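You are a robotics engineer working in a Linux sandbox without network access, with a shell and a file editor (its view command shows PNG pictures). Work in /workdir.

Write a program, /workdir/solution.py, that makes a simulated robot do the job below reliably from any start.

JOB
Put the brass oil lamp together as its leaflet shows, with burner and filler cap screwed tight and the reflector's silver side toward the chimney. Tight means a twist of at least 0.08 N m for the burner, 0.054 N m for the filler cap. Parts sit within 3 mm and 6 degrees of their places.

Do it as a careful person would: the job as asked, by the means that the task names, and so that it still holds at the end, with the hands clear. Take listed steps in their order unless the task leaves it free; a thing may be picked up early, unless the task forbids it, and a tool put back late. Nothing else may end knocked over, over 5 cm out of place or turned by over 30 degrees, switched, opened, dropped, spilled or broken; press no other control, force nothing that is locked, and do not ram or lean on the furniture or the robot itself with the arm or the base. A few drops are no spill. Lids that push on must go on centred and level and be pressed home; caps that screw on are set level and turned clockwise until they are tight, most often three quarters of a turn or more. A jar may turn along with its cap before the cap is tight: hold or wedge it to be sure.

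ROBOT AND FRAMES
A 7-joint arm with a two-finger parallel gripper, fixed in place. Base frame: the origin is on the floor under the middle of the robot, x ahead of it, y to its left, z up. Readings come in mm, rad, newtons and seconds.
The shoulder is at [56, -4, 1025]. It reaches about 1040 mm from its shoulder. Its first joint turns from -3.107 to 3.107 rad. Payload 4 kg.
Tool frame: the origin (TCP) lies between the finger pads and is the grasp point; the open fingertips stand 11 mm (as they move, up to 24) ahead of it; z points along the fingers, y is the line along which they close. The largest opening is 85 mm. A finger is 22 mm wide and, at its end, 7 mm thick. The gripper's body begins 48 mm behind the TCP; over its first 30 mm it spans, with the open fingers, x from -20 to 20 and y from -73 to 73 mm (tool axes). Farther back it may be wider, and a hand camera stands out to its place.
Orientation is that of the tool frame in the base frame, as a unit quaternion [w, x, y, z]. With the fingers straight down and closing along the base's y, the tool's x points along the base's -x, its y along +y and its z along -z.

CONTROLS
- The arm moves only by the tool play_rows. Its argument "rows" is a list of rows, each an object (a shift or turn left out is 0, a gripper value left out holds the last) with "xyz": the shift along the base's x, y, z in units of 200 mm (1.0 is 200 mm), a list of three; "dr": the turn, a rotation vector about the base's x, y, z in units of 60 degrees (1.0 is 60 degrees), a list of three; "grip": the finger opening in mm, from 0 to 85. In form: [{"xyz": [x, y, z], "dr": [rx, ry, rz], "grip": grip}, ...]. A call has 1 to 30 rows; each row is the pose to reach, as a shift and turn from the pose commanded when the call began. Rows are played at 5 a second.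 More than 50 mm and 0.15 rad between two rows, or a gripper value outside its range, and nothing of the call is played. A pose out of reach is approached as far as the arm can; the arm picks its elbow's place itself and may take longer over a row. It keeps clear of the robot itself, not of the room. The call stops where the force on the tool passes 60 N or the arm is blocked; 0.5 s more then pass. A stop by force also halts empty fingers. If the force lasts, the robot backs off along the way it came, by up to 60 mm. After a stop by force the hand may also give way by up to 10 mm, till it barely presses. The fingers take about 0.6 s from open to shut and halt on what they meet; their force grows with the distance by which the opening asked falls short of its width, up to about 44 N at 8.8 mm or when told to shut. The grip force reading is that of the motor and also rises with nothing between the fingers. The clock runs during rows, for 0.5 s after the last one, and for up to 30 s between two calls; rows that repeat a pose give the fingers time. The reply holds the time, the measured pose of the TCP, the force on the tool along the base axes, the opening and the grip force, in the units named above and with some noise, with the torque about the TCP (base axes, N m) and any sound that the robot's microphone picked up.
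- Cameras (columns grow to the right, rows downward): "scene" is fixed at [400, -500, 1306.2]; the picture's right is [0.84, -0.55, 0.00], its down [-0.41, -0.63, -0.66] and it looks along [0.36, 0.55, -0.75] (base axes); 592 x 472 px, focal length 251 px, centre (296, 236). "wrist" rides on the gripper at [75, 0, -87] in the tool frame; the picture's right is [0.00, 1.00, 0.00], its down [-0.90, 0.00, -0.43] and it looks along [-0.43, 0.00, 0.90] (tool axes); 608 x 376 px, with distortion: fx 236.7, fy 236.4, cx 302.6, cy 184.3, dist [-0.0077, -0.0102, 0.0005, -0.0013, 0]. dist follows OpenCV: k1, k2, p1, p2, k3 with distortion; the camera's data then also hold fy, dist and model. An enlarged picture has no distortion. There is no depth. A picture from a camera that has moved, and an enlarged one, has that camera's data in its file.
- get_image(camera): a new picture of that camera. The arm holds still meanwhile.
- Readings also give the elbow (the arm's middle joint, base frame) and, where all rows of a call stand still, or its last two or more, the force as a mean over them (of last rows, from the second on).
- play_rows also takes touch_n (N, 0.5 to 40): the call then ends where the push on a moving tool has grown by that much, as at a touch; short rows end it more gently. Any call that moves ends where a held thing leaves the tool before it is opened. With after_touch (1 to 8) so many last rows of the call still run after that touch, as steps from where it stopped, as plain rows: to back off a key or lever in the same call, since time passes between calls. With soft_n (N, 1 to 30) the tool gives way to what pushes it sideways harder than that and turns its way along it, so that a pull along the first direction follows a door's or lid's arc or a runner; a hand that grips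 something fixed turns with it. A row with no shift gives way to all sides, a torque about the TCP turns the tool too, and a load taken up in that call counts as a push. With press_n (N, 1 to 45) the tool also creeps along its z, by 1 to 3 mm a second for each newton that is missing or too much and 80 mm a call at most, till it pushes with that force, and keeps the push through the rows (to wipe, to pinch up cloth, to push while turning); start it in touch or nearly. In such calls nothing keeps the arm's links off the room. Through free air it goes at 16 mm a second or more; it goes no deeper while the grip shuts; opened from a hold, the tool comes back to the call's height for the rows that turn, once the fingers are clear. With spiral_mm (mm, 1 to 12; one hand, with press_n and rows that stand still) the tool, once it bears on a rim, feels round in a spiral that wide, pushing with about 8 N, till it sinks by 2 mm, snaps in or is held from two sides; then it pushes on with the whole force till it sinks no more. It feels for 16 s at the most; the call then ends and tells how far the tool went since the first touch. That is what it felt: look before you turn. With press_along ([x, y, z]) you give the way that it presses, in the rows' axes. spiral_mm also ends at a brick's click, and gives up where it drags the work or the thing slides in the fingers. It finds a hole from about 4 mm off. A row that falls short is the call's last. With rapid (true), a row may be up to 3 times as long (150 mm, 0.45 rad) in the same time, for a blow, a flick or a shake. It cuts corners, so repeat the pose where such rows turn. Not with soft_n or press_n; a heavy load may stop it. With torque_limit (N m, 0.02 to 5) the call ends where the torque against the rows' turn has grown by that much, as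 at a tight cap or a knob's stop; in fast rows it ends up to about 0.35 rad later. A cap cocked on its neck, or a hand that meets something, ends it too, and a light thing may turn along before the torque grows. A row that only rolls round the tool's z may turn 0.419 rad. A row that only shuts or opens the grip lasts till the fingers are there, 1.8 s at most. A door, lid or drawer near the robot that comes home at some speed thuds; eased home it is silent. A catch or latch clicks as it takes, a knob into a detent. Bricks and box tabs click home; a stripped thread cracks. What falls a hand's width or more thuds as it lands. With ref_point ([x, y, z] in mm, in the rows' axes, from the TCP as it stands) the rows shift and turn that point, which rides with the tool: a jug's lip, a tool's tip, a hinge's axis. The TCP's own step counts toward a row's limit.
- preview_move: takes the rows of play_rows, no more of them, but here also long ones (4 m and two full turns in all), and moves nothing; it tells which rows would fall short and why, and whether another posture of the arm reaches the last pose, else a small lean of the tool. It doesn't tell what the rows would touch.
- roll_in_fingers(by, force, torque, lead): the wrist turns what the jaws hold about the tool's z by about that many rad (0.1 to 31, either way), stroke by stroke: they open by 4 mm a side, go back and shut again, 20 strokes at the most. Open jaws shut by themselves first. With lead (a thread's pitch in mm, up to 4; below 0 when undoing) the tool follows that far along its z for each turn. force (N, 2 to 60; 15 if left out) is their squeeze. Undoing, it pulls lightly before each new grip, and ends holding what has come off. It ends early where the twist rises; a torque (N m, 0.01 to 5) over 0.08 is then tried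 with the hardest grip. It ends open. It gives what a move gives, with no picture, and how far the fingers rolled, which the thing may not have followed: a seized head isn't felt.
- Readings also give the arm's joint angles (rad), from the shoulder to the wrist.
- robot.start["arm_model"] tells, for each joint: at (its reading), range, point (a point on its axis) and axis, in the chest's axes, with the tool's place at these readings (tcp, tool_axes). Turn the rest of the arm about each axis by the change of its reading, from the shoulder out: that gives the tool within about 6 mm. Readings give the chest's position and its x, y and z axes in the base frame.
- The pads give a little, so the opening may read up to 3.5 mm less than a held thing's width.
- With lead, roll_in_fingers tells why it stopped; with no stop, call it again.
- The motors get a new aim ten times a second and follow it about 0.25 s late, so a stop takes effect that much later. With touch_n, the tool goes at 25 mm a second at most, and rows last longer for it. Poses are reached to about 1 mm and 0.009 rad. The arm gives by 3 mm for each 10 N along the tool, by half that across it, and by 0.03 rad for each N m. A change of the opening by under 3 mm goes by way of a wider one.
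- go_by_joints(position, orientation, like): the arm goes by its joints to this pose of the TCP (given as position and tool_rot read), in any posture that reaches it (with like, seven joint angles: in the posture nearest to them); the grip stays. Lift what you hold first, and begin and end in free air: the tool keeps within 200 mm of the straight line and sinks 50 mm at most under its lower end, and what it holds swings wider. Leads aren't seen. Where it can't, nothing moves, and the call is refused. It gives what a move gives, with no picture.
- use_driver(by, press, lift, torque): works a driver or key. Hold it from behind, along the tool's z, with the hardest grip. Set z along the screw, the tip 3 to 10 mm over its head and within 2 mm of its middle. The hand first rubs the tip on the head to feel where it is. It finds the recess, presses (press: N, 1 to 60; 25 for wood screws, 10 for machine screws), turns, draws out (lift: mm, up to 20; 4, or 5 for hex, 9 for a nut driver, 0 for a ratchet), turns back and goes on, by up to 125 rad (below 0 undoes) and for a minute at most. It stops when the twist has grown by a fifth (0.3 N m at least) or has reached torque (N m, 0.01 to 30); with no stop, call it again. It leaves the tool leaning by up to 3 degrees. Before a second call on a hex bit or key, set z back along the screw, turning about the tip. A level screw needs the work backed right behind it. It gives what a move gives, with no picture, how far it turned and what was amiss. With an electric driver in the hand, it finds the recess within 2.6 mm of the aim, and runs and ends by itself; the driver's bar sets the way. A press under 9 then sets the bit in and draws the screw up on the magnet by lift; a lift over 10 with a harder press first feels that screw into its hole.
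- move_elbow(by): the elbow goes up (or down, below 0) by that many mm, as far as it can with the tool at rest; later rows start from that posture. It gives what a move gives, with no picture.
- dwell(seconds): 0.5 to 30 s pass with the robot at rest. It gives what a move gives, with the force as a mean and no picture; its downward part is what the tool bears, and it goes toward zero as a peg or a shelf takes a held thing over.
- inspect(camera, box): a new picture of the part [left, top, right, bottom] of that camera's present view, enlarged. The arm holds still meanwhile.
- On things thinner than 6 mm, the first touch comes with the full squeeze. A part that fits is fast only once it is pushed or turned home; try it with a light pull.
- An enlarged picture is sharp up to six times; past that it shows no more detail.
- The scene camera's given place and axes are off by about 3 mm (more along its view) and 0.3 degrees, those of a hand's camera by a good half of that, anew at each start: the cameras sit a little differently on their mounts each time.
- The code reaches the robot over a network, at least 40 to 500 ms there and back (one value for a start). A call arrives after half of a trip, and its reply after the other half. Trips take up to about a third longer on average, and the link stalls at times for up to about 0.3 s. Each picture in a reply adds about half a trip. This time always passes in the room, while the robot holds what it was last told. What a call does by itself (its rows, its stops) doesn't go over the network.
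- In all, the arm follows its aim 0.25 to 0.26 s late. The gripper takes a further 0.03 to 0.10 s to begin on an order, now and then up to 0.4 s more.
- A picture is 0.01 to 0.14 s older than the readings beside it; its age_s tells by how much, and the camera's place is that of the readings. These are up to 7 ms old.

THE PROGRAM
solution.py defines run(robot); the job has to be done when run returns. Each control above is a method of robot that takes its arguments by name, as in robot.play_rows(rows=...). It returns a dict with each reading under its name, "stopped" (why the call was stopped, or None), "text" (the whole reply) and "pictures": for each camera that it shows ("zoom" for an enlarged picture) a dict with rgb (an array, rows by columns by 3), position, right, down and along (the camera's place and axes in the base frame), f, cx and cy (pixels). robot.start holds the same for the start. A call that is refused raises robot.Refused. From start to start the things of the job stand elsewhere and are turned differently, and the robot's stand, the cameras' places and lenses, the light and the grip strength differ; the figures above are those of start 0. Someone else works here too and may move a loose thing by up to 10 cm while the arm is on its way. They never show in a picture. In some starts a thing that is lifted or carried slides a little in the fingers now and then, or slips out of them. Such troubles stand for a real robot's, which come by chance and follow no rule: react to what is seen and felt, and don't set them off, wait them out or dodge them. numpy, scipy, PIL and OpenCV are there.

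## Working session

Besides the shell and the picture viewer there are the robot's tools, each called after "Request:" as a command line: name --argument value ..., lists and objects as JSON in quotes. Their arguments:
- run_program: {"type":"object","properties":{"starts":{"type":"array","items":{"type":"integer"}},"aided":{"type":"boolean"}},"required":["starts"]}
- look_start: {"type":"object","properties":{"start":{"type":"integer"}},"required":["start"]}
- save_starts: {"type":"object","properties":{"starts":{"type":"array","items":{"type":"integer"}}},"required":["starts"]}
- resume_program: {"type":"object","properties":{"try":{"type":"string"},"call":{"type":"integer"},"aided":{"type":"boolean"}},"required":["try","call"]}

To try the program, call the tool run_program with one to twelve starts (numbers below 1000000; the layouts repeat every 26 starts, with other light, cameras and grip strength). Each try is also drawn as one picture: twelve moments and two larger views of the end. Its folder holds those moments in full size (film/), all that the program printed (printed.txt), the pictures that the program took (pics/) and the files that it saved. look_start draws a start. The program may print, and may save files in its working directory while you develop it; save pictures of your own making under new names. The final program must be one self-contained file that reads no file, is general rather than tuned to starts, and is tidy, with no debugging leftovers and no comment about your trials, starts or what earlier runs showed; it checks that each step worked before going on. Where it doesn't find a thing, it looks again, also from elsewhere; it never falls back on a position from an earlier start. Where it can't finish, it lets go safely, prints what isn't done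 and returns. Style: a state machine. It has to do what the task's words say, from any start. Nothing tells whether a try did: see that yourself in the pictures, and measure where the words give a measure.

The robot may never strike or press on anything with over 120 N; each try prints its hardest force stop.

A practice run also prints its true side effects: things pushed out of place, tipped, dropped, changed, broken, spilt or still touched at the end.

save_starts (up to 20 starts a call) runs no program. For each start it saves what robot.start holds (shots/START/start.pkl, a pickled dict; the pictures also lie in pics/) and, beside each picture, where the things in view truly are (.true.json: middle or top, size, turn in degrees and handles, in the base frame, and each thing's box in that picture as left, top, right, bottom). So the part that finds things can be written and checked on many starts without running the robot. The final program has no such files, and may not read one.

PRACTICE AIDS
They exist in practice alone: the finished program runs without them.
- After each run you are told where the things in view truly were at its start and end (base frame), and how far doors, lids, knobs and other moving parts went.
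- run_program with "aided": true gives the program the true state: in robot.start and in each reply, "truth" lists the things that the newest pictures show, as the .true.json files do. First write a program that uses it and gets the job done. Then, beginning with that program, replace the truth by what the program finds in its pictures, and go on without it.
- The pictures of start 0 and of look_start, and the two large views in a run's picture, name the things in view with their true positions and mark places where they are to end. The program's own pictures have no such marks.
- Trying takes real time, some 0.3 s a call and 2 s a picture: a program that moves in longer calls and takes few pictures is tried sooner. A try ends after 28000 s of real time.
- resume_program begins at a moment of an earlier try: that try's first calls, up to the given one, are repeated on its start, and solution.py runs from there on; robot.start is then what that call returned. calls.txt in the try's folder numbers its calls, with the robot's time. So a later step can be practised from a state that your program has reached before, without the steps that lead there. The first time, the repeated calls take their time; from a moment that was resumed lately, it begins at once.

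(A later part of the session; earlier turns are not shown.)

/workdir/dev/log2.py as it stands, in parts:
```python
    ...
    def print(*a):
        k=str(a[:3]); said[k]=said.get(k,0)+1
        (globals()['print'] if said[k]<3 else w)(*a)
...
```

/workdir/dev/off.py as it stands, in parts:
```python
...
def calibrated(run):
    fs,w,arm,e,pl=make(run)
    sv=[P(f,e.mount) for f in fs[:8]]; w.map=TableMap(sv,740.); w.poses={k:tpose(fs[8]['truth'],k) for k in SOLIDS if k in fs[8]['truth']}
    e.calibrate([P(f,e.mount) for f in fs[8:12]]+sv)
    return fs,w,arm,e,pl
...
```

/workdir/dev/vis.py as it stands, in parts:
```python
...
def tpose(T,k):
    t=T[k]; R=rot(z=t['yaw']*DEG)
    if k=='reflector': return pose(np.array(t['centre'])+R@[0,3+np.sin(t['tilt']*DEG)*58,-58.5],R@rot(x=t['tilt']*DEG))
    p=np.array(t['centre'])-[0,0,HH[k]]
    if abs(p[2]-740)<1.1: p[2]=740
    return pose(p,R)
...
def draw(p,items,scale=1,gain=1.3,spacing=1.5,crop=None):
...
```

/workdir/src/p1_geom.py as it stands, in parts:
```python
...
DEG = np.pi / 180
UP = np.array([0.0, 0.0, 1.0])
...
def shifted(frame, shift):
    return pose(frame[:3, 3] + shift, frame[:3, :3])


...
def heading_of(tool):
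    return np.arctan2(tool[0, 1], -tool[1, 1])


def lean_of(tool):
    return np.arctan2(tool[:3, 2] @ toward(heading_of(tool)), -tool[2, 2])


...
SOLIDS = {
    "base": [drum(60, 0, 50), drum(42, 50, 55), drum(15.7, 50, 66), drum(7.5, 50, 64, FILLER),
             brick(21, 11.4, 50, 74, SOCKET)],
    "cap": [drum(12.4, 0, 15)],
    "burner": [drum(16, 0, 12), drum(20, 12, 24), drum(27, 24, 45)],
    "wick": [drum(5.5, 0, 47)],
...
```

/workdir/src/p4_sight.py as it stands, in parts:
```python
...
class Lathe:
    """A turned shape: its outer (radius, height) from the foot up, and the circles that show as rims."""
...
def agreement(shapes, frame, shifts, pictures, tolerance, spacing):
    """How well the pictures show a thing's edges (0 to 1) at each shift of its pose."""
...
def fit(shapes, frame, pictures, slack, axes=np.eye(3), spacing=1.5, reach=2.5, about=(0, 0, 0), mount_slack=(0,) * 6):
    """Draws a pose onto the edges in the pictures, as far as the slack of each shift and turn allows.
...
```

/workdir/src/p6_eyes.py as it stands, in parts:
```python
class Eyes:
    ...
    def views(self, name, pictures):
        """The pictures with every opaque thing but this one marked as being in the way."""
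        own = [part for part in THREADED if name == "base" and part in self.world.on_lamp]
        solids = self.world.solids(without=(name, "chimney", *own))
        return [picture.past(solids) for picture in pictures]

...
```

```bash
cd /workdir && cat src/p8_job.py; cat dev/log.py dev/log2.py dev/res.sh dev/lg.sh dev/d7.py dev/off.py
```

```text
# ----------------------------------------------------------------------------- the job

State = enum.Enum("State", "SURVEY GAUGE NEXT DRAW_IN LOCATE PICK CARRY INSERT SCREW REGRIP "
                           "RELEASE VERIFY PUT_BACK RECOVER FINISH DONE")

STEPS_PER_PART = 60
MOST_STROKES = 7
WELL_IN = 9.0  # a loose part this near its seat is guided by the lamp and may be let go
FULL_RUN = 9.0  # rad; a thread that has turned this far has run down
TIGHT = 0.2  # N m, well above what either thread asks for


class Job:
    """The state machine. Each state is a method that returns the next state."""

    def __init__(self, robot):
        self.robot = robot
        self.world = World()
        self.arm = Arm(robot, self.world)
        self.eyes = Eyes(robot, self.arm, self.world)
        self.plan = Planner(self.arm, self.world)
        self.gauged = False
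        self.overview = []
        self.begin(ORDER[0])

    def begin(self, part):
        self.part, self.steps, self.surveys = part, 0, 0
        self.grasp = self.spin = self.origin = self.taken = self.trouble = None
        self.misses = self.doubts = self.strokes = self.turned = 0
        self.tight = False

    def run(self, state=State.SURVEY):
        while state is not State.DONE:
            self.steps += 1
            if self.steps > STEPS_PER_PART:
                state = State.FINISH
            try:
                state = getattr(self, state.name.lower())()
            except (Setback, self.robot.Refused) as trouble:
                self.trouble = str(trouble)
                state = State.RECOVER

    # Finding things

    def survey(self):
        """Looks over the whole table, from a little elsewhere each time."""
        if self.surveys == 4:
            return State.FINISH
        aside = 45 * toward(2.1 * self.surveys) * bool(self.surveys)
        self.surveys += 1
        lanes = [-350, -180, -10, 160][::1 if self.arm.place[1] < -95 else -1]
        views = []
        for x, y, lean in [(650, y, 15 * DEG) for y in lanes] + [(560, y, 0.0) for y in lanes[::-1]]:
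            tool = hand_pose((0, 0, 0), 0.0, lean)
            eye = np.array([x, y, self.world.table + 480]) + aside
            views.append((self.arm.within_reach(shifted(tool, eye - apply(tool, CAMERA_IN_TOOL))), eye + [360 * lean - 70, 0, 0]))
        self.arm.set_opening(85.0)
        if self.world.poses:
            self.arm.travel(views[0][0])
        self.arm.unwind(views[0][0])
        self.overview = []
        for tool, middle in views:
            self.arm.travel(tool)
            self.overview.append(self.eyes.snap_around(middle, 200, 290))
        self.eyes.take_stock(self.overview)
        for name in ("base", self.part):
            if name not in self.world.poses:
                raise Setback(f"the {name} was not found")
        return State.NEXT if self.gauged else State.GAUGE

    def gauge(self):
        """Looks at the base from several sides, to measure it, the camera and the table."""
        pictures, places = [], []
        for roll, lean, height in ((0, 25, 160), (90, 10, 110), (0, 10, 60), (-90, 10, 110)):
            self.arm.travel(self.plan.vantage("base", roll * DEG, lean * DEG, height))
            pictures.append(self.eyes.snap_at("base"))
            if not self.eyes.check("base", pictures[-1:], reach=12.0):
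                raise Setback("the base is not where it was")
            places.append(self.world.poses["base"][:3, 3])
        self.world.put("base", pose(np.mean(places, 0), self.world.poses["base"][:3, :3]))
        self.eyes.calibrate(pictures + self.overview)
        if min(self.eyes.rate("base", self.world.poses["base"], [picture]) for picture in pictures) < LIKELY["base"]:
            raise Setback("the views of the base don't agree")
        self.gauged = True
        return State.NEXT

    def look_around(self, name, then):
        """Searches near the place where a thing was, and failing that the whole table."""
        place = self.world.poses[name][:3, 3]
        if self.eyes.find(name, [self.eyes.snap_around(place, 190, 190)], around=place) and (
                np.linalg.norm(self.world.poses[name][:3, 3] - place) > 6):
            return then
        self.trouble = f"the {name} is not where it was"
        return State.PUT_BACK if self.arm.held else State.SURVEY

    def next(self):
        missing = [part for part in ORDER if part not in self.world.on_lamp]
        if not missing:
            return State.FINISH
        if missing[0] != self.part:
            self.begin(missing[0])
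        if self.part not in self.world.poses:
            return State.SURVEY
        return State.LOCATE if self.plan.can_fit(self.part, self.world.poses["base"]) else State.DRAW_IN

    # Taking hold

    def tool_for(self, name):
        return grasp_pose(name, self.world.poses[name], self.grasp, self.world.table)

    def hover_over(self, name):
        self.grasp = self.plan.grasp(name)
        if self.grasp is None:
            raise Setback(f"there is no way to grasp the {name}")
        self.arm.set_opening(GRIP[name].wide)
        above = backed_off(self.tool_for(name), name, self.world.poses[name])
        self.arm.travel(self.arm.within_reach(shifted(above, 40 * UP)))

    def straddle(self, name):
        """Lowers the open fingers round a part."""
        tool = self.tool_for(name)
        above = backed_off(tool, name, self.world.poses[name])
        if np.linalg.norm((above - self.arm.tool)[:3, 3]) > 2:
            self.arm.feel_to(above)
        self.arm.feel_to(tool)
        self.arm.settle(tool, within=0.6)

    def withdraw(self, name):
        """Takes the load off the fingers, opens them and draws them clear of a part."""
        if self.arm.reply["contact_force"][2] > 3:
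            self.arm.shift(0.4 * self.arm.reply["contact_force"][2] * UP)
        self.arm.let_go(GRIP[name].loose)
        self.arm.go_straight(backed_off(self.arm.tool, name, self.world.poses[name]), step=10)

    def draw_in(self):
        """Slides the lamp nearer, by its burner or else its neck."""
        handle = "burner" if "burner" in self.world.on_lamp else "base"
        self.hover_over(handle)
        if not self.eyes.check("base", [self.eyes.snap_at("base")]):
            return self.look_around("base", State.NEXT)
        pull = self.plan.pull(ORDER[ORDER.index(self.part):])
        if pull is None:
            raise Setback("the lamp is out of reach and can't be drawn nearer")
        self.straddle(handle)
        self.arm.grasp(handle)
        before = self.arm.place
        self.arm.shift(pull, step=3, touch_n=20)
        self.world.put("base", shifted(self.world.poses["base"], (self.arm.place - before) * [1, 1, 0]))
        self.withdraw(handle)
        self.arm.travel(self.plan.vantage("base", 0.0, 10 * DEG, 110))
        return State.NEXT if self.eyes.find("base", [self.eyes.snap_at("base", pad=1.5)], self.arm.place) else State.SURVEY

    def locate(self):
        name, before = self.part, self.world.poses[self.part]
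        self.hover_over(name)
        if not self.eyes.check(name, [self.eyes.snap_at(name, pad=1.6)]):
            return self.look_around(name, State.LOCATE)
        return State.PICK if np.linalg.norm((self.world.poses[name] - before)[:3, 3]) < 6 else State.LOCATE

    def pick(self):
        name, before = self.part, self.world.poses[self.part]
        self.straddle(name)
        there = self.eyes.check(name, [self.eyes.snap_at(name, pad=1.4)], reach=4.0)
        shift = np.linalg.norm(apply(self.world.poses[name], grip_point(name)) - apply(before, grip_point(name)))
        self.doubts = 0 if there else self.doubts + 1
        if shift > 3 or self.doubts % 3:
            self.arm.go_straight(backed_off(self.arm.tool, name, before), step=10)
            self.trouble = f"the {name} moved as the hand came down"
            return State.LOCATE
        self.origin, self.misses = self.world.poses[name], 0
        self.arm.grasp(name)
        self.taken = clamped(name, inv(self.arm.tool) @ self.origin)
        self.arm.held, self.arm.in_hand = name, self.taken
        self.arm.shift(28 * UP, step=7)
        return State.CARRY

    # Fitting

    def carry(self):
        """Brings the part over its seat and measures both it and the lamp from there."""
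        name = self.part
        self.spin = self.plan.best_spin(name, self.arm.in_hand)
        if self.spin is None:
            self.trouble = f"the seat of the {name} can't be reached"
            return State.PUT_BACK
        self.arm.travel(self.plan.lookout(name, self.plan.seated(name, self.arm.in_hand, self.spin)), margin=30.0)
        picture, before = self.eyes.snap_at("base", name, pad=1.15), self.world.poses["base"]
        slid = self.eyes.sight_held(picture, self.taken)
        if not self.eyes.check("base", [picture]):
            return self.look_around("base", State.CARRY)
        shift = np.linalg.norm((self.world.poses["base"] - before)[:3, 3])
        return State.INSERT if max(slid, shift) < 5 else State.CARRY

    def insert(self):
        """Lowers the part until it touches; where it sits on a rim, circles it lightly until it drops in."""
        name, arm = self.part, self.arm
        goal = self.plan.seated(name, arm.in_hand, self.spin)
        arm.feel_to(above_rim(goal, name))
        arm.settle(above_rim(goal, name), arm.in_hand[:3, 3], within=0.4, tries=6)
        if not arm.shift((goal[2, 3] - 5 - arm.place[2]) * UP, step=2.0, rest=2, touch_n=3):
            raise Setback(f"the {name} did not meet its seat")
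        for radius in (0.7, 1.2, 1.8):
            if HOME[name] < arm.place[2] - goal[2, 3] < RIM[name] + 3:
                circle = [radius * toward(angle) for angle in np.arange(0, 540, 36) * DEG]
                arm.play([(shift, (0, 0, 0)) for shift in circle + [(0, 0, 0)] * 2], press_n=3, press_along=[0, 0, -1])
        self.strokes, self.turned, self.tight = 0, 0.0, False
        if arm.place[2] - goal[2, 3] > (WELL_IN if self.misses and name not in THREADED else HOME[name]):
            if not arm.shift(8 * UP, step=1.0, touch_n=3) or name not in THREADED:
                raise Setback(f"the {name} did not go in")
            arm.shift((0, 0, 0), rest=4, press_n=3, press_along=[0, 0, -1])
        if name not in THREADED:
            return State.RELEASE
        off_axis = np.hypot(*apply(arm.in_hand, grip_point(name))[:2])
        return State.SCREW if abs(lean_of(goal)) < 2 * DEG and off_axis < 1.5 else State.REGRIP

    def screw(self):
        """One clockwise stroke; where the twist rises, small steps until it reads as tight."""
        arm, start = self.arm, self.arm.roll
        arm.held = None
        stop = arm.shift((0, 0, 0), -(start + STROKE_END) * UP, turn_step=0.08, rest=0, press_n=8, torque_limit=TIGHT)
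        self.strokes += 1
        self.turned += start - arm.roll
        if stop and self.turned < 3 and self.strokes < 3:
            self.trouble = f"the {self.part} binds at the start of its thread"
            self.turned = 0.0
            arm.shift((0, 0, 0), (min(start + 0.3, STROKE_END + 0.3) - arm.roll) * UP, turn_step=0.14, press_n=3)
            return State.SCREW
        for _ in range(12 if stop else 0):
            arm.shift((0, 0, 0), -0.02 * UP, press_n=8)
            if arm.reply["ft_torque"][2] > TIGHT:
                self.tight = True
                return State.RELEASE
        return State.REGRIP if self.strokes < MOST_STROKES else State.RELEASE

    def regrip(self):
        name = self.part
        self.withdraw(name)
        self.world.put(name, shifted(self.world.seat(name), 2 * UP))
        self.grasp = self.plan.stroke_grasp(name)
        self.arm.travel(backed_off(self.tool_for(name), name, self.world.poses[name]), margin=4.0)
        if not self.eyes.check("base", [self.eyes.snap_at("base")]):
            raise Setback("the lamp is not where it was")
        self.world.put(name, shifted(self.world.seat(name), 2 * UP))
        self.straddle(name)
        self.arm.grasp(name)
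        return State.SCREW

    def release(self):
        self.withdraw(self.part)
        return State.VERIFY

    def verify(self):
        """Looks from two sides whether the part sits in its place."""
        name, pictures = self.part, []
        self.world.put(name, self.world.seat(name))
        self.arm.set_opening(85.0)
        for roll in np.array([-65, 65]) * DEG * np.copysign(1, -self.arm.roll):
            self.arm.travel(self.plan.vantage(name, roll, 0.0, 50))
            pictures.append(self.eyes.snap_at("base", name))
        error = self.eyes.off_seat(name, pictures)
        if error is None:
            self.trouble = f"the {name} can't be seen on the lamp"
            return State.SURVEY
        self.world.put(name, self.world.seat(name) @ error)
        centred, height = np.hypot(*error[:2, 3]) < 3 and tilt_of(error) < 5.5 * DEG, error[2, 3]
        if name in THREADED:
            home = self.tight and height < (4.0 if self.turned > FULL_RUN else 1.8)
        else:
            home = height < 2.0
        if centred and home:
            self.world.on_lamp[name] = pose(SEAT[name]) @ (np.eye(4) if name in THREADED else error)
            return State.NEXT
        self.trouble = f"the {name} does not sit right"
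        if self.tight:
            return State.FINISH
        on_thread = name in THREADED and centred and height < HOME[name] - 1
        return State.REGRIP if on_thread and self.strokes < MOST_STROKES else State.LOCATE

    # When something went wrong

    def set_down(self):
        self.arm.shift(-(self.world.poses[self.part][2, 3] - self.world.table + 3) * UP, step=3, touch_n=3)
        self.withdraw(self.part)

    def put_back(self):
        goal = self.origin @ inv(self.arm.in_hand)
        self.arm.travel(self.arm.within_reach(shifted(goal, 45 * UP)), margin=30.0)
        self.arm.feel_to(shifted(goal, 22 * UP))
        self.arm.settle(shifted(goal, 22 * UP), self.arm.in_hand[:3, 3])
        self.set_down()
        return State.SURVEY

    def recover(self):
        """Gets the hand clear, then tries again with the part in hand or looks where it is."""
        name, arm = self.part, self.arm
        self.misses += 1
        if not arm.held:
            arm.let_go(max(GRIP[name].loose, arm.opening))
        arm.go_straight(arm.within_reach(shifted(arm.tool, 25 * UP)), step=8)
        if arm.held:
            return State.CARRY if self.misses < 5 else State.PUT_BACK
        known = {"base", name} <= set(self.world.poses)
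        if known and np.hypot(*(self.world.poses[name] - self.world.seat(name))[:2, 3]) < 30:
            return State.VERIFY
        return State.SURVEY

    def finish(self):
        """Lets go of anything still held, lifts the hand clear and reports."""
        try:
            if self.arm.held:
                self.set_down()
            self.arm.let_go(max(self.arm.opening, self.arm.gap + 8) if self.arm.gap < 75 else 85.0)
            self.arm.travel(self.arm.within_reach(pose([*self.arm.place[:2], self.world.table + 360], self.arm.tool[:3, :3])))
        except (Setback, self.robot.Refused) as trouble:
            print(f"The hand could not be lifted clear: {trouble}.")
        missing = [part for part in ORDER if part not in self.world.on_lamp]
        print(f"Not done: {', '.join(missing)} ({self.trouble})." if missing else "The lamp is assembled.")
        return State.DONE


def run(robot):
    Job(robot).run()


# ---- development wrapper
import json as _json, time as _time
from PIL import Image as _Image
class _Logged:
    def __init__(s, robot):
        s._r=robot; s.start=robot.start; s.Refused=robot.Refused; s.n=0; s.f=open('log.txt','w'); s.tag=''; s.truth={}; s.last=robot.start; s.grip=85
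        s._truth(robot.start,True)
        if 'wrist' not in (s.start.get('pictures') or {}): s.start=dict(s.start,pictures=s.get_image(camera='wrist')['pictures'])
    def _truth(s,r,quiet=False):
        for t in r.get('truth') or []:
            if 'size' not in t: continue
            k=t['name'].split()[-1]; o=s.truth.get(k)
            if o and not quiet and (np.abs(np.subtract(o['centre'],t['centre'])).max()>1.5 or abs(o['tilt']-t['tilt'])>1):
                s.f.write(f"      truth {k} {t['centre']} y{t['yaw']} t{t['tilt']}\n")
            s.truth[k]=t
    def __getattr__(s,name):
        fn=getattr(s._r,name)
        def call(**kw):
            r=fn(**kw); s.n+=1
            if 'position' in r: s.last=r
            opt={k:v for k,v in kw.items() if k not in('rows','box','camera')}
            if 'rows' in kw: opt['n']=len(kw['rows']); opt['g']=round(kw['rows'][-1]['grip'],1); opt['d']=np.round(np.array(kw['rows'][-1]['xyz'])*200,1).tolist()
            known=('clock','position','tool_rot','contact_force','ft_torque','finger_gap','grasp_force','joint angles','elbow','chest position','chest axes',"joints allow a turn about the tool's z of",'mean force','stops so far')
            extra=[l[:130] for l in r['text'].split('\n') if l.split(':')[0] not in known] if name not in('inspect','get_image') else []
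            s.f.write(f"{s.n} {name} {opt} t{r.get('clock')} p{r.get('position')} F{r.get('contact_force')} Tz{(r.get('ft_torque') or [0,0,None])[2]} gap{r.get('finger_gap')} gf{r.get('grasp_force')} q{np.round(r.get('joint angles',[]),1).tolist()} {extra or ''}\n")
            s._truth(r)
            for k,p in r.get('pictures',{}).items():
                d={a:(b.tolist() if hasattr(b,'tolist') else b) for a,b in p.items() if a!='rgb'}
                d.update(tcp=s.last['position'],quat=s.last['tool_rot'],gap=s.last['finger_gap'],truth=s.truth,tag=s.tag,kind=k,call=s.n)
                _json.dump(d,open(f'v{s.n:03d}.json','w'))
            s.f.flush()
            return r
        return call
_run=run
def run(robot):
    global LOG, print
    LOG=_Logged(robot); t=_time.time(); import builtins
    def print(*a):
        builtins.print(*a); LOG.f.write('## '+' '.join(map(str,a))+'\n')
    try: _run(LOG)
    finally: print('real',round(_time.time()-t),'s, cpu',round(_time.process_time()),'calls',LOG.n); LOG.f.flush()


# ---- development hooks
def _hook():
    import functools
    def rel(name, frame):
        t=LOG.truth.get(name)
        if not t: return ''
        c=np.array(t['centre']); H={'base':37,'cap':7.5,'burner':22.5,'wick':23.5,'dome':17,'chimney':82.5,'block':11,'reflector':58.5}[name]
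        return 'vs truth %s'%np.round(apply(frame,[0,-3*(name=='reflector'),H])-c,1)
    said={}
    def print(*a):
        k=str(a[:3]); said[k]=said.get(k,0)+1
        (globals()['print'] if said[k]<3 else w)(*a)
    def w(*a): LOG.f.write('## '+' '.join(map(str,a))+'\n'); LOG.f.flush()
    for st in State:
        if st is State.DONE: continue
        def wrap_(fn,st=st):
            def call(self):
                LOG.tag=f'{st.name} {self.part}'; t=_time.process_time(); tr=self.trouble
                if st is State.RECOVER: print('RECOVER',self.part,self.trouble)
                w('STATE',st.name,self.part,'@%d'%LOG.n)
                if self.world.map is not None:
                    import pickle,zlib
                    m={k:v for k,v in vars(self.world.map).items() if k!='points'}; m['room']=m['room'].round().astype(np.int16)
                    j={k:(tuple(v) if k=='grasp' and v else v) for k,v in vars(self).items() if k not in('robot','world','arm','eyes','plan','overview')}
                    open('snap%03d.bin'%LOG.n,'wb').write(zlib.compress(pickle.dumps(dict(state=st.name,job=j,map=m,world={k:v for k,v in vars(self.world).items() if k!='map'},arm={k:v for k,v in vars(self.arm).items() if k in('opening','held','in_hand')},mount=self.eyes.mount))))
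                out=fn(self)
                if self.trouble and self.trouble is not tr: print('TROUBLE',st.name,self.trouble,'->',out.name)
                if st is State.INSERT: w('short',round(self.arm.place[2]-self.plan.seated(self.part,self.arm.in_hand,self.spin)[2,3],1))
                if st is State.SCREW: w('turned',round(self.turned,1),self.tight,'Tz',self.arm.reply['ft_torque'][2])
                if st is State.LOCATE: w('grasp',np.round(np.array(self.grasp)/DEG))
                if st is State.DRAW_IN: print('DRAWN',np.round(self.world.poses['base'][:3,3]))
                if st is State.GAUGE: w('table',round(self.world.table,2),'mount',np.round(self.eyes.mount[:3,3],2))
                if _time.process_time()-t>8: w('cpu',round(_time.process_time()-t))
                return out
            return call
        setattr(Job,st.name.lower(),wrap_(getattr(Job,st.name.lower())))
    check=Eyes.check
    def _check(self,name,pictures,reach=8.0):
        old=self.world.poses[name]; ok=check(self,name,pictures,reach); F=self.world.poses[name]
        w('check',name,ok,'%.2f'%self.rate(name,F,pictures),np.round(F[:3,3],1),'d',np.round((F-old)[:3,3],1),'yaw %.1f tilt %.1f'%(yaw_of(F)/DEG,tilt_of(F)/DEG),rel(name,F)); return ok
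    Eyes.check=_check
    find=Eyes.find
    def _find(self,name,pictures,around=None):
        ok=find(self,name,pictures,around); F=self.world.poses.get(name)
        w('find',name,ok,*(['%.2f'%self.rate(name,F,pictures),np.round(F[:3,3],1),'yaw %.0f tilt %.0f'%(yaw_of(F)/DEG,tilt_of(F)/DEG),rel(name,F)] if ok else []))
        if around is not None and not LOG.tag.startswith('DRAW'): print('SEARCHED',name,ok,np.round(around),np.round(F[:3,3]))
        return ok
    Eyes.find=_find
    sh=Eyes.sight_held
    def _sh(self,picture,taken):
        old=self.arm.in_hand; d=sh(self,picture,taken); n=self.arm.held; h=self.arm.in_hand
        w('held',n,'%.2f'%self.rate(n,self.world.poses[n],[picture]),np.round(h[:3,3],1),'d',np.round((h-old)[:3,3],1),'tilt %.1f'%(tilt_of(inv(old)@h)/DEG),rel(n,self.world.poses[n]))
        if d>2.5: print('SLID',n,np.round((h-old)[:3,3],1),'tilt %.1f'%(tilt_of(inv(old)@h)/DEG))
        return d
    Eyes.sight_held=_sh
    ns=Eyes.off_seat
    def _ns(self,name,pictures):
        e=ns(self,name,pictures)
        if e is None: w('off_seat',name,None)
        else: w('off_seat',name,'%.2f'%self.rate(name,self.world.seat(name)@e,pictures),np.round(e[:3,3],1),'tilt %.1f'%(tilt_of(e)/DEG))
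        return e
    Eyes.off_seat=_ns
_hook()


def restore(job,blob):
    import pickle,zlib,base64
    d=pickle.loads(zlib.decompress(base64.b64decode(blob))); vars(job).update(d['job']); vars(job.world).update(d['world']); vars(job.arm).update(d['arm']); job.eyes.mount[:]=d['mount']
    if job.grasp: job.grasp=Grasp(*job.grasp)
    m=job.world.map=TableMap.__new__(TableMap); vars(m).update(d['map']); m.room=m.room.astype(float)
    m.points=np.stack(np.meshgrid(*[np.arange(a,b,m.CELL) for a,b in zip(m.LOW,m.HIGH)],[job.world.table],indexing='ij'),-1)[:,:,0]
    return State[d['state']]
#!/bin/bash
# res.sh run call [extra.py]: builds solution.py to go on from a snapshot
cd /workdir; ./build.sh >/dev/null
cat >> solution.py <<X
BLOB='$(base64 -w0 runs/$1/snap$(printf %03d $2).bin)'
def _run(robot):
    job=Job(robot); job.run(restore(job,BLOB))
X
[ -n "$3" ] && cat $3 >> solution.py
python -m py_compile solution.py
#!/bin/bash
# lg.sh run from to [maxlines]
sed -n "/$2/,/$3/p" /workdir/runs/$1/log.txt | grep -v "^[0-9]* inspect" | sed "s/ q\[[^]]*\]//; s/play_rows //; s/'//g; s/the force on the tool changed.*/touch/; s/ t[0-9.]* p/ p/; s/ gap.* gf[0-9.]*//; s/press_along: .0, 0, -1., //" | cut -c1-170 | head -${4:-60}
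from off import *
def calls(run):
    out={}
    for l in open(run+'/log.txt'):
        m=re.match(r"(\d+) \w+ (\{.*?\}) t\S+ p\[(.*?)\]",l)
        if m: out[int(m[1])]=(m[2],np.array(eval(m[3])))
    return out
for run in sys.argv[2:]:
    fs,w,arm,e,pl=calibrated(run); C=calls(run); dz=(w.table-740)*UP; seen=0
    for f in fs:
        st,name=f['tag'].split()
        if name not in sys.argv[1] or st not in('PICK','CARRY'): continue
        T=f['truth']; w.poses={k:shifted(tpose(T,k),dz) for k in SOLIDS if k in T}; p=P(f,e.mount); arm.tool=p.tool; arm.gap=f['gap']
        if T[name]['tilt']>30 and st=='PICK':
            r=resting(name,LYING[name],heading_of(p.tool),w.table); rs=[r,turned(r,np.pi*UP)]
            rs=[shifted(r,(T[name]['centre']-apply(r,middle_of(name)))*[1,1,0]) for r in rs]; w.poses[name]=max(rs,key=lambda r:e.rate(name,refine(name,SHAPES[name],r,e.views(name,[p]),4),[p]))
        if st=='PICK':
            arm.held=None; e.check(name,[p],4.); n=f['call']+1
            if "'g': 0.0" in C[n][0]: taken=clamped(name,inv(pose(C[n][1],p.tool[:3,:3]))@w.poses[name]); seen=0
        elif f['gap']<60 and seen<2:
            seen+=1; arm.held=name; arm.in_hand=taken; w.put(name,p.tool@taken); t0=time.time(); e.sight_held(p,taken); F=w.poses[name]; ch=inv(taken)@arm.in_hand
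            c=apply(F,[0,-3*(name=='reflector'),dict(HH,reflector=58.5)[name]])-dz-T[name]['centre']
            print(f"{run[5:]:12s}{f['call']:4d} {name:9s} {e.rate(name,F,[p]):.2f} d{(arm.in_hand-taken)[:3,3].round(1)} err{(c@rot(z=heading_of(p.tool))).round(1)} tilt {tilt_of(F)/DEG:.1f}/{T[name]['tilt']} {time.time()-t0:.1f}s",flush=True)
from d6 import *
import types,time,re,pickle
def make(run,mount=None):
    fs,M=setup(run); s=int(run.split('start')[1])%26
    st=pickle.load(open(f'/workdir/shots/{s}/start.pkl','rb')); w=World(); rb=types.SimpleNamespace(start=st); arm=Arm(rb,w); e=Eyes(rb,arm,w); e.mount[:]=M
    return fs,w,arm,e,Planner(arm,w)
def calibrated(run):
    fs,w,arm,e,pl=make(run)
    sv=[P(f,e.mount) for f in fs[:8]]; w.map=TableMap(sv,740.); w.poses={k:tpose(fs[8]['truth'],k) for k in SOLIDS if k in fs[8]['truth']}
    e.calibrate([P(f,e.mount) for f in fs[8:12]]+sv)
    return fs,w,arm,e,pl
def state(run,call):
    """world from the truth at the last picture before `call`, arm at that picture"""
    fs,w,arm,e,pl=calibrated(run); f=[f for f in fs if f['call']<=call][-1]
    w.poses={k:shifted(tpose(f['truth'],k),(w.table-740)*UP) for k in SOLIDS if k in f['truth']}; w.map.mark_clutter(w.solids())
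    arm.tool=tool_of(f); arm.reply=dict(arm.reply); arm.reply['joint angles']=list(arm.reach.joints(arm.tool)); arm.gap=arm.opening=f['gap']
    return fs,w,arm,e,pl,f
def why(arm,goal,n=4):
    s=arm.coordinates(arm.tool,near=arm.roll); en=arm.coordinates(goal); w=arm.world
    low=w.table+215 if np.linalg.norm((en-s)[:2])>70 and not arm.held else 0
    for r in itertools.islice(arm.routes(s,en,low),n):
        print(np.array(r).round(1).tolist())
        for a,b in zip(r,r[1:]):
            bad=[arm.reach.joints(t).round(2) for t in arm.leg(a,b,40,False) if not arm.reach.allows(t,-.1)]
            print('   room',round(w.clearance(arm.leg(a,b,14,False),arm.points(),(arm.held,),True,True),1),bad[:1])
```

```bash
cd /workdir && cat dev/ed.py dev/viz.py dev/d6.py dev/data.py dev/vis.py; ls runs; ls runs/021_start13 | head -20; ls runs/021_start13/pics | head
```

```text
def sub(p,a,b,n=1):
    p='/workdir/src/'+[f for f in __import__('os').listdir('/workdir/src') if f.startswith(p)][0]
    s=open(p).read(); assert s.count(a)>=1,(p,a); open(p,'w').write(s.replace(a,b) if n==0 else s.replace(a,b,n))
def between(p,a,z,b):
    p='/workdir/src/'+[f for f in __import__('os').listdir('/workdir/src') if f.startswith(p)][0]
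    s=open(p).read(); i=s.index(a); j=s.index(z,i); open(p,'w').write(s[:i]+b+s[j:])
import numpy as np, json, cv2
from PIL import Image
def load(n):
    d=json.load(open(n+'.json')); d={k:(np.array(v) if isinstance(v,list) and k!='truth' else v) for k,v in d.items()}
    d['rgb']=np.array(Image.open(n+'.png').convert('RGB')); return d
def proj(d,P):
    v=np.asarray(P,float)-d['position']; z=v@d['along']; x=v@d['right']/z; y=v@d['down']/z
    if 'dist' in d:
        k1,k2,p1,p2,k3=d['dist']; r2=x*x+y*y; g=1+k1*r2+k2*r2*r2
        x,y=x*g+2*p1*x*y+p2*(r2+2*x*x),y*g+p1*(r2+2*y*y)+2*p2*x*y
    return np.stack([d['cx']+d['f']*x,d['cy']+d.get('fy',d['f'])*y],-1)
def plane(d,o,u,v,ur,vr,s,grid=5,gain=1.3):
    U=np.arange(ur[0],ur[1],1/s); V=np.arange(vr[1],vr[0],-1/s)
    P=np.array(o,float)+U[None,:,None]*np.array(u)+V[:,None,None]*np.array(v)
    q=proj(d,P).astype(np.float32)-0.5
    im=cv2.remap(d['rgb'],q[...,0],q[...,1],cv2.INTER_CUBIC); im=np.clip(im*float(gain),0,255).astype(np.uint8)
    ov=im.copy()
    for a in range(int(np.ceil(ur[0]/grid))*grid,int(ur[1]),grid):
        x=int(round((a-ur[0])*s)); cv2.line(ov,(x,0),(x,im.shape[0]),(0,255,255),1)
    for a in range(int(np.ceil(vr[0]/grid))*grid,int(vr[1]),grid):
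        y=int(round((vr[1]-a)*s)); cv2.line(ov,(0,y),(im.shape[1],y),(0,255,255),1)
    im=cv2.addWeighted(im,.75,ov,.25,0)
    for a in range(int(np.ceil(ur[0]/grid/2))*grid*2,int(ur[1]),grid*2): cv2.putText(im,str(a),(int((a-ur[0])*s)-6,12),0,.4,(255,255,255),1)
    for a in range(int(np.ceil(vr[0]/grid/2))*grid*2,int(vr[1]),grid*2): cv2.putText(im,str(a),(0,int((vr[1]-a)*s)+4),0,.4,(255,255,255),1)
    return im
def side(n,c,ur,vr,s,grid=5):
    d=load(n); v=np.array(c[:2])-d['position'][:2]; v/=np.linalg.norm(v)
    return plane(d,c,[v[1],-v[0],0],[0,0,1],ur,vr,s,grid)
def cat(ims,out,cols=3):
    h=max(i.shape[0] for i in ims); w=max(i.shape[1] for i in ims); rows=(len(ims)+cols-1)//cols
    M=np.zeros((h*rows,w*cols,3),np.uint8)
    for k,i in enumerate(ims): M[k//cols*h:k//cols*h+i.shape[0],k%cols*w:k%cols*w+i.shape[1]]=i
    Image.fromarray(M).save(out)
from vis import *
import pickle
def start_mount(run):
    d=json.load(open(f'{run}/pics/000_wrist.json')); s=int(run.split('start')[1])%26
    return d
def setup(run):
    fs=frames(run); f=fs[0]
    # stated mount from the first picture
    t=tool_of(f); M=inv(t)@pose(f['position'],Rotation.from_matrix(np.c_[f['right'],f['down'],f['along']]).as_matrix())
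    return fs,M
if __name__=='__main__':
  for run in sys.argv[1:]:
    fs,M0=setup(run); print(run,fs[8]['quat'],fs[8]['right'],fs[8]['tcp'],fs[8]['position'])
    for use,zs in (('GAUGE',9),('GAUGE SURVEY',9),('GAUGE',0),('GAUGE SURVEY',0)):
        M=M0.copy(); B=tpose(fs[8]['truth'],'base'); ps=[P(f,M) for f in fs[:12] if f['tag'].split()[0] in use]
        for r in (4,1.5): B=fit(SHAPES['base'],B,ps,[3,3,zs,0,0,.05],spacing=2,reach=r,mount_slack=[2,2,3,.004,.004,.004])
        print(' ',use,B[:3,3],M[:3,3],turn_of(NOM[:3,:3].T@M[:3,:3])/DEG,end=' ')
        V=[f for f in fs if f['tag'].startswith('VERIFY')][:4]
        for k in range(0,len(V),2):
            name=V[k]['tag'].split()[1]; vs=[P(f,M) for f in V[k:k+2]]; b=shifted(tpose(V[k]['truth'],'base'),[0,0,B[2,3]-740]); scr=[(b@pose(SEAT[name])@o,h) for o,h in SOLIDS[name]]
            for r in (2.5,1): b=fit(SHAPES['base'],b,[v.past(scr) for v in vs],[2,2,2,0,0,.05],spacing=2,reach=r)
            F=b@pose(SEAT[name]); F=fit(SHAPES[name],F,[v.past([(b@o,h) for o,h in SOLIDS['base']]) for v in vs],[1,1,2,0,0,0],spacing=SPACING[name]/2,reach=2)
            print(f'| {name} bz{b[2,3]-B[2,3]:.2f}',(inv(b@pose(SEAT[name]))@F)[:3,3],end=' ')
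        print()
    ims=[draw(v,[('base',b),(name,F)],1.5) for v in vs]; cat(ims,f'/tmp/{run[-1]}.png',2)
import json,glob,os,numpy as np
from PIL import Image
def frames(run):
    vs=sorted(glob.glob(f'{run}/v*.json')); ps=[p for p in sorted(glob.glob(f'{run}/pics/*.png')) if not os.path.basename(p).startswith('000_')]
    assert len(vs)==len(ps),(run,len(vs),len(ps))
    out=[]
    for v,p in zip(vs,ps):
        d=json.load(open(v)); d['file']=p; out.append(d)
    return out
def pic(d):
    d={k:(np.array(v) if isinstance(v,list) else v) for k,v in d.items()}
    d['rgb']=np.array(Image.open(d['file']).convert('RGB')); return d
import sys; sys.path.insert(0,'/workdir/dev'); sys.path.insert(0,'/workdir')
import glob as _g
for _f in sorted(_g.glob('/workdir/src/p[1-8]*.py')): exec(compile(open(_f).read(),_f,'exec'))
from data import *; from viz import cat
np.set_printoptions(precision=2,suppress=True,linewidth=200)
HH={'base':37,'cap':7.5,'burner':22.5,'wick':23.5,'dome':17,'chimney':82.5,'block':11}
def tpose(T,k):
    t=T[k]; R=rot(z=t['yaw']*DEG)
    if k=='reflector': return pose(np.array(t['centre'])+R@[0,3+np.sin(t['tilt']*DEG)*58,-58.5],R@rot(x=t['tilt']*DEG))
    p=np.array(t['centre'])-[0,0,HH[k]]
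    if abs(p[2]-740)<1.1: p[2]=740
    return pose(p,R)
def tool_of(d):
    w,x,y,z=d['quat']; return pose(d['tcp'],Rotation.from_quat([x,y,z,w]).as_matrix())
def P(f,mount):
    d=pic(f); t=tool_of(d); p=Picture(d,t,mount,[(t@a,b) for a,b in finger_solids(d['gap'])]); p.d=d; return p
def draw(p,items,scale=1,gain=1.3,spacing=1.5,crop=None):
    im=np.clip(p.rgb*gain,0,255).astype(np.uint8); im=cv2.resize(im,None,fx=scale,fy=scale,interpolation=cv2.INTER_CUBIC); allq=[]
    for name,F in items:
        pts,_=p.edges_of(SHAPES[name] if isinstance(name,str) else name,F,spacing); q=(p.project(pts)[0]+.5)*scale-.5; allq.append(q)
        for u in q:
            if abs(u).max()<5000: cv2.circle(im,(int(u[0]*16),int(u[1]*16)),10,(255,0,255),-1,cv2.LINE_AA,4)
    if crop:
        q=np.vstack(allq); lo=np.maximum(q.min(0)-crop,0).astype(int); hi=(q.max(0)+crop).astype(int); im=im[lo[1]:hi[1],lo[0]:hi[0]]
    return im
STARTS=[0,2,3,4,6,7,8,11,12,14,15,16]

NOM=pose([75,0,-87],rot(y=-25.46*DEG)@rot(z=np.pi/2))
def side_pic(n,M,off=(-.5,.37,-.7)):
    from viz import load
    d=load(n); st=pose(d['position']-off,Rotation.from_matrix(np.c_[d['right'],d['down'],d['along']]).as_matrix()); p=Picture(d,st@inv(NOM),M); p.d=d; return p
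003_start0
004_start0
005_start5
006_start0
007_start0
008_start0
009_start5
010_start5
011_start5
012_start5
013_start5
014_start5
015_start5
016_start1
017_start0
017_start11
017_start12
017_start14
017_start15
017_start16
017_start2
017_start3
017_start4
017_start6
017_start7
017_start8
018_start5
018_start9
019_start13
019_start2
019_start5
019_start9
020_start2
021_start0
021_start10
021_start13
021_start2
021_start7
021_start9
022_start2
023_start2
024_start2
025_start2
calls.txt
film
film.png
log.txt
pics
printed.txt
solution.py
v004.json
v006.json
v008.json
v011.json
v014.json
v016.json
v018.json
v020.json
v024.json
v027.json
v030.json
v033.json
v038.json
000_scene.json
000_scene.png
000_wrist.json
000_wrist.png
005_zoom.json
005_zoom.png
007_zoom.json
007_zoom.png
010_zoom.json
010_zoom.png
```

View /workdir/start0/pics/000_scene.png

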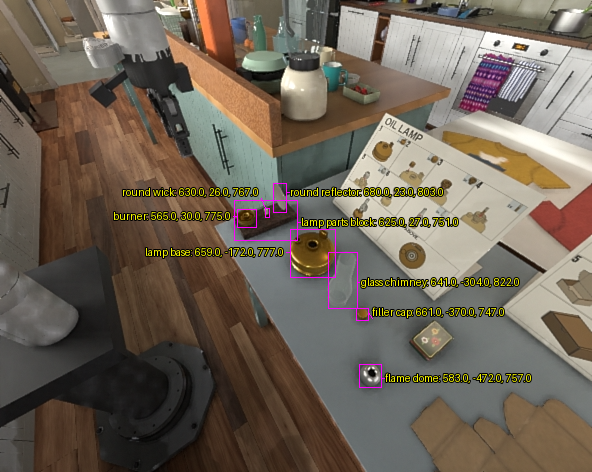

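```bash
cd /workdir && cat > dev/d8.py <<'E'
from off import *
ims=[]
for run,calls_ in (('runs/021_start13',(319,324)),('runs/021_start7',None),('runs/021_start2',None)):
    fs,w,arm,e,pl=calibrated(run); dz=(w.table-740)*UP
    sel=[f for f in fs if f['tag']=='CARRY chimney' and (calls_ is None or f['call'] in calls_)][:2 if calls_ else 1]
    for f in sel:
        p=P(f,e.mount); T=f['truth']; print(run,f['call'],T['chimney'],f['tcp'],lean_of(p.tool)/DEG,heading_of(p.tool)/DEG,p.f)
        ims.append(draw(p,[('chimney',shifted(tpose(T,'chimney'),dz))],1.4,spacing=5))
cat(ims,'/tmp/a.png',2)
E
cd dev && cd .. && python dev/d8.py
```

```text
runs/021_start13 319 {'name': 'glass chimney', 'centre': [559.0, -36.0, 958.0], 'size': [58.0, 58.0, 165.0], 'yaw': 124.0, 'tilt': 1, 'foot_top_z': [874.0, 1041.0]} [561.2, -37.5, 1047.9] 0.34204632900688253 -11.478094385473755 324.9
runs/021_start13 324 {'name': 'glass chimney', 'centre': [560.0, -36.0, 957.0], 'size': [58.0, 58.0, 165.0], 'yaw': 124.0, 'tilt': 1, 'foot_top_z': [874.0, 1040.0]} [561.6, -38.2, 1047.2] 0.4561515809706402 -11.363989215050225 326.3
runs/021_start7 363 {'name': 'glass chimney', 'centre': [619.0, -176.0, 982.0], 'size': [58.0, 58.0, 165.0], 'yaw': 87.0, 'tilt': 0, 'foot_top_z': [899.0, 1064.0]} [619.8, -175.5, 1051.3] 0.24104926478555436 -13.439942781740656 323.0
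runs/021_start2 326 {'name': 'glass chimney', 'centre': [643.0, -222.0, 980.0], 'size': [58.0, 58.0, 165.0], 'yaw': 152.0, 'tilt': 0, 'foot_top_z': [898.0, 1063.0]} [643.3, -222.2, 1049.3] -0.22736303987042034 14.477395708794155 326.8
```

View /tmp/a.png

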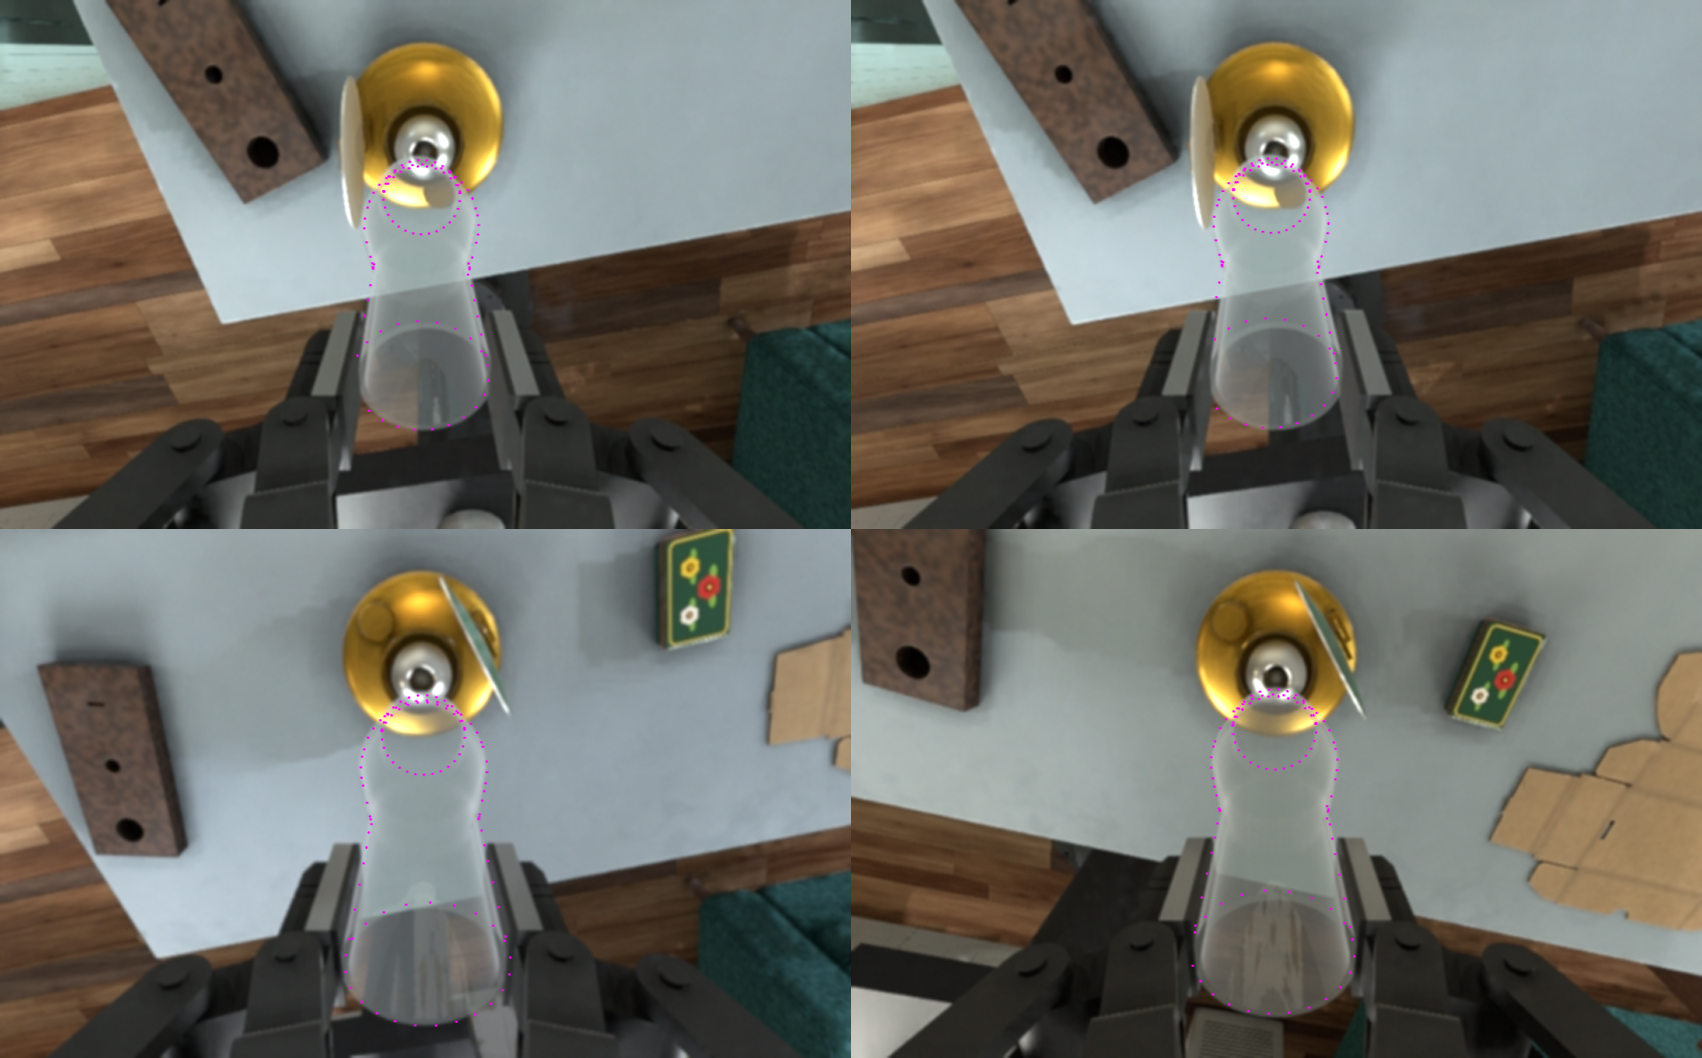

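```bash
cd /workdir && cat > dev/d9.py <<'E'
from off import *
import pickle
prof=[(22.7, 0), (22.7, 16), (26.4, 28), (28.2, 40), (28, 52), (25.3, 66), (21.8, 82), (18.9, 98),(18.15, 125), (17.95, 165.4)]
V={'old':[Lathe(prof,[(22.7, 0), (17.95, 165.4)],clear=True)],'opq':[Lathe(prof,[(17.95, 165.4)])]}
for r in (15.5,16,16.5,17): V[f'in{r}']=[Lathe(prof,[(r,165.4)])]
S=[]
for run in ('runs/021_start13','runs/021_start7','runs/021_start2','runs/021_start9','runs/017_start3','runs/017_start4','runs/017_start6'):
    fs,w,arm,e,pl=calibrated(run); dz=(w.table-740)*UP
    for tag in ('SURVEY cap','LOCATE chimney','PICK chimney','CARRY chimney','VERIFY chimney'):
        sel=[f for f in fs if f['tag']==tag]
        if not sel: continue
        sel=sel[:8] if tag.startswith('SURV') else sel[:2] if tag.startswith('VER') else sel[:1]
        T=sel[-1]['truth']; w.poses={k:shifted(tpose(T,k),dz) for k in SOLIDS if k in T}; ps=e.views('chimney',[P(f,e.mount) for f in sel]); out=[]
        for k,sh in V.items():
            F=fit(sh,w.poses['chimney'],ps,[1,1,1,0,0,0],spacing=2,reach=2)
            out.append(f"{agreement(sh,F,np.zeros((1,3)),ps,.6,2)[0]:.2f}{(F-w.poses['chimney'])[:3,3].round(1)}")
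        print(run[5:],tag[:6],*out)
E
python dev/d9.py | sed 's/  */ /g'
```

```text
021_start13 SURVEY 0.67[-0.4 0.1 0. ] 0.72[-0.4 0. 0.4] 0.69[-0.4 0.1 -0. ] 0.72[-0.4 -0. 0.5] 0.72[-0.3 0. 0.2] 0.71[-0.4 0.1 -0.5]
021_start13 LOCATE 0.60[-0.4 -0.2 -0.3] 0.70[-0.4 -0.2 -0.3] 0.53[-0.5 -0.2 -0.6] 0.69[-0.5 -0.2 -0.4] 0.70[-0.6 -0.2 -0.8] 0.61[-0.6 -0.2 -0.6]
021_start13 PICK c 0.70[ 0.2 -0.3 0.6] 0.73[-0. -0.2 0.4] 0.61[-0.1 -0.2 0.4] 0.65[ 0. -0.2 0.4] 0.66[-0.5 -0.1 0.1] 0.65[-0.2 -0.2 0.3]
021_start13 CARRY 0.35[-0.5 -0. -0.2] 0.42[-0.9 0.1 -0.6] 0.43[-0.4 -0.4 0.1] 0.45[-0.4 -0.3 -0.2] 0.41[-0.6 0. -0.3] 0.43[-0.6 -0.1 0. ]
021_start7 SURVEY 0.53[0.5 0.1 0.7] 0.58[0.5 0.1 0.8] 0.56[0.5 0.1 0.7] 0.60[0.5 0.1 0.8] 0.61[0.5 0.1 0.9] 0.62[0.4 0.1 0.9]
021_start7 LOCATE 0.57[0.2 0.5 0.2] 0.63[0.3 0.5 0.3] 0.55[0.1 0.6 0.1] 0.60[0.4 0.6 0.5] 0.61[0.1 0.6 0. ] 0.61[0.1 0.6 0. ]
021_start7 PICK c 0.59[0.4 0.2 0.5] 0.66[0.5 0.3 0.5] 0.60[0.7 0.3 0.8] 0.68[1.4 0.2 1.2] 0.66[0.3 0.4 0.4] 0.69[0.3 0.3 0.4]
021_start7 CARRY 0.47[-0.3 0.4 -0.4] 0.53[0.6 0.6 0.3] 0.47[0.7 0.5 0.4] 0.58[1. 0.5 0.6] 0.58[0.5 0.6 0.3] 0.60[0.2 0.5 0.6]
021_start7 VERIFY 0.64[ 0.3 0.4 -0.4] 0.65[ 0.3 0.4 -0.4] 0.59[0.2 0.3 0.3] 0.63[ 0.3 0.4 -0.2] 0.65[ 0.3 0.4 -0.5] 0.58[ 0.3 0.4 -0.3]
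021_start2 SURVEY 0.67[ 0.1 -0.1 -0.6] 0.73[ 0.1 -0.1 -0.3] 0.72[ 0.1 -0.1 -0.2] 0.74[ 0.1 -0.2 -0.2] 0.73[ 0. -0.1 -0.7] 0.74[ 0. -0.1 -0.6]
021_start2 LOCATE 0.55[-0.1 -0.3 0.3] 0.59[-0.1 -0.2 0.3] 0.52[-0.1 -0.2 0.3] 0.60[-0. -0.3 0.5] 0.58[-0.2 -0.1 -0. ] 0.52[-0.1 -0.2 0.2]
021_start2 PICK c 0.65[ 0.1 -0.6 0.6] 0.73[ 0.1 -0.5 0.5] 0.63[-0. -0.5 0.4] 0.71[ 0.4 -0.8 0.8] 0.70[-0.2 -0.3 0.3] 0.72[-0.1 -0.4 0.4]
021_start2 CARRY 0.45[ 0.3 -0.4 0.7] 0.57[ 0.3 -0.4 1. ] 0.53[ 0.8 -0.3 1. ] 0.63[ 0.6 -0.4 1.3] 0.61[-0. -0.4 0.7] 0.58[ 0.3 -0.4 1. ]
021_start2 VERIFY 0.67[ 0.6 -0.2 0. ] 0.67[ 0.6 -0.2 -0. ] 0.59[ 0.6 -0.1 0.5] 0.65[ 0.6 -0.2 0.2] 0.67[ 0.6 -0. -0.3] 0.56[ 0.6 -0.1 -0.1]
021_start9 SURVEY 0.60[-0.1 -0.1 -0.6] 0.63[-0. 0.1 0. ] 0.62[-0.1 -0.1 -0.3] 0.63[-0.1 0. 0. ] 0.64[-0. -0.1 -0.6] 0.65[-0. -0.3 -1. ]
021_start9 LOCATE 0.56[ 0.1 0.4 -0. ] 0.61[-0.1 0.5 -0.2] 0.48[-0.2 0.5 -0.4] 0.58[0.1 0.5 0.1] 0.58[-0.4 0.6 -0.7] 0.49[-0.3 0.6 -0.5]
021_start9 PICK c 0.57[0.1 0.3 0.1] 0.66[0. 0.3 0.1] 0.59[-0. 0.3 0. ] 0.69[0.3 0.2 0.3] 0.64[-0.4 0.4 -0.2] 0.60[-0.1 0.3 0. ]
021_start9 CARRY 0.49[-0.1 0.3 0.2] 0.49[0.1 0.4 0.4] 0.49[0.2 0.5 0.5] 0.52[0. 0.5 0.5] 0.46[0.1 0.4 0.6] 0.52[0.2 0.3 0.6]
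021_start9 VERIFY 0.69[ 0.4 -0.1 -0.2] 0.70[ 0.4 -0.1 -0.3] 0.61[ 0.4 -0.1 0. ] 0.67[ 0.4 -0.1 -0.1] 0.68[ 0.4 -0.1 -0.4] 0.55[ 0.4 -0.1 -0.2]
```

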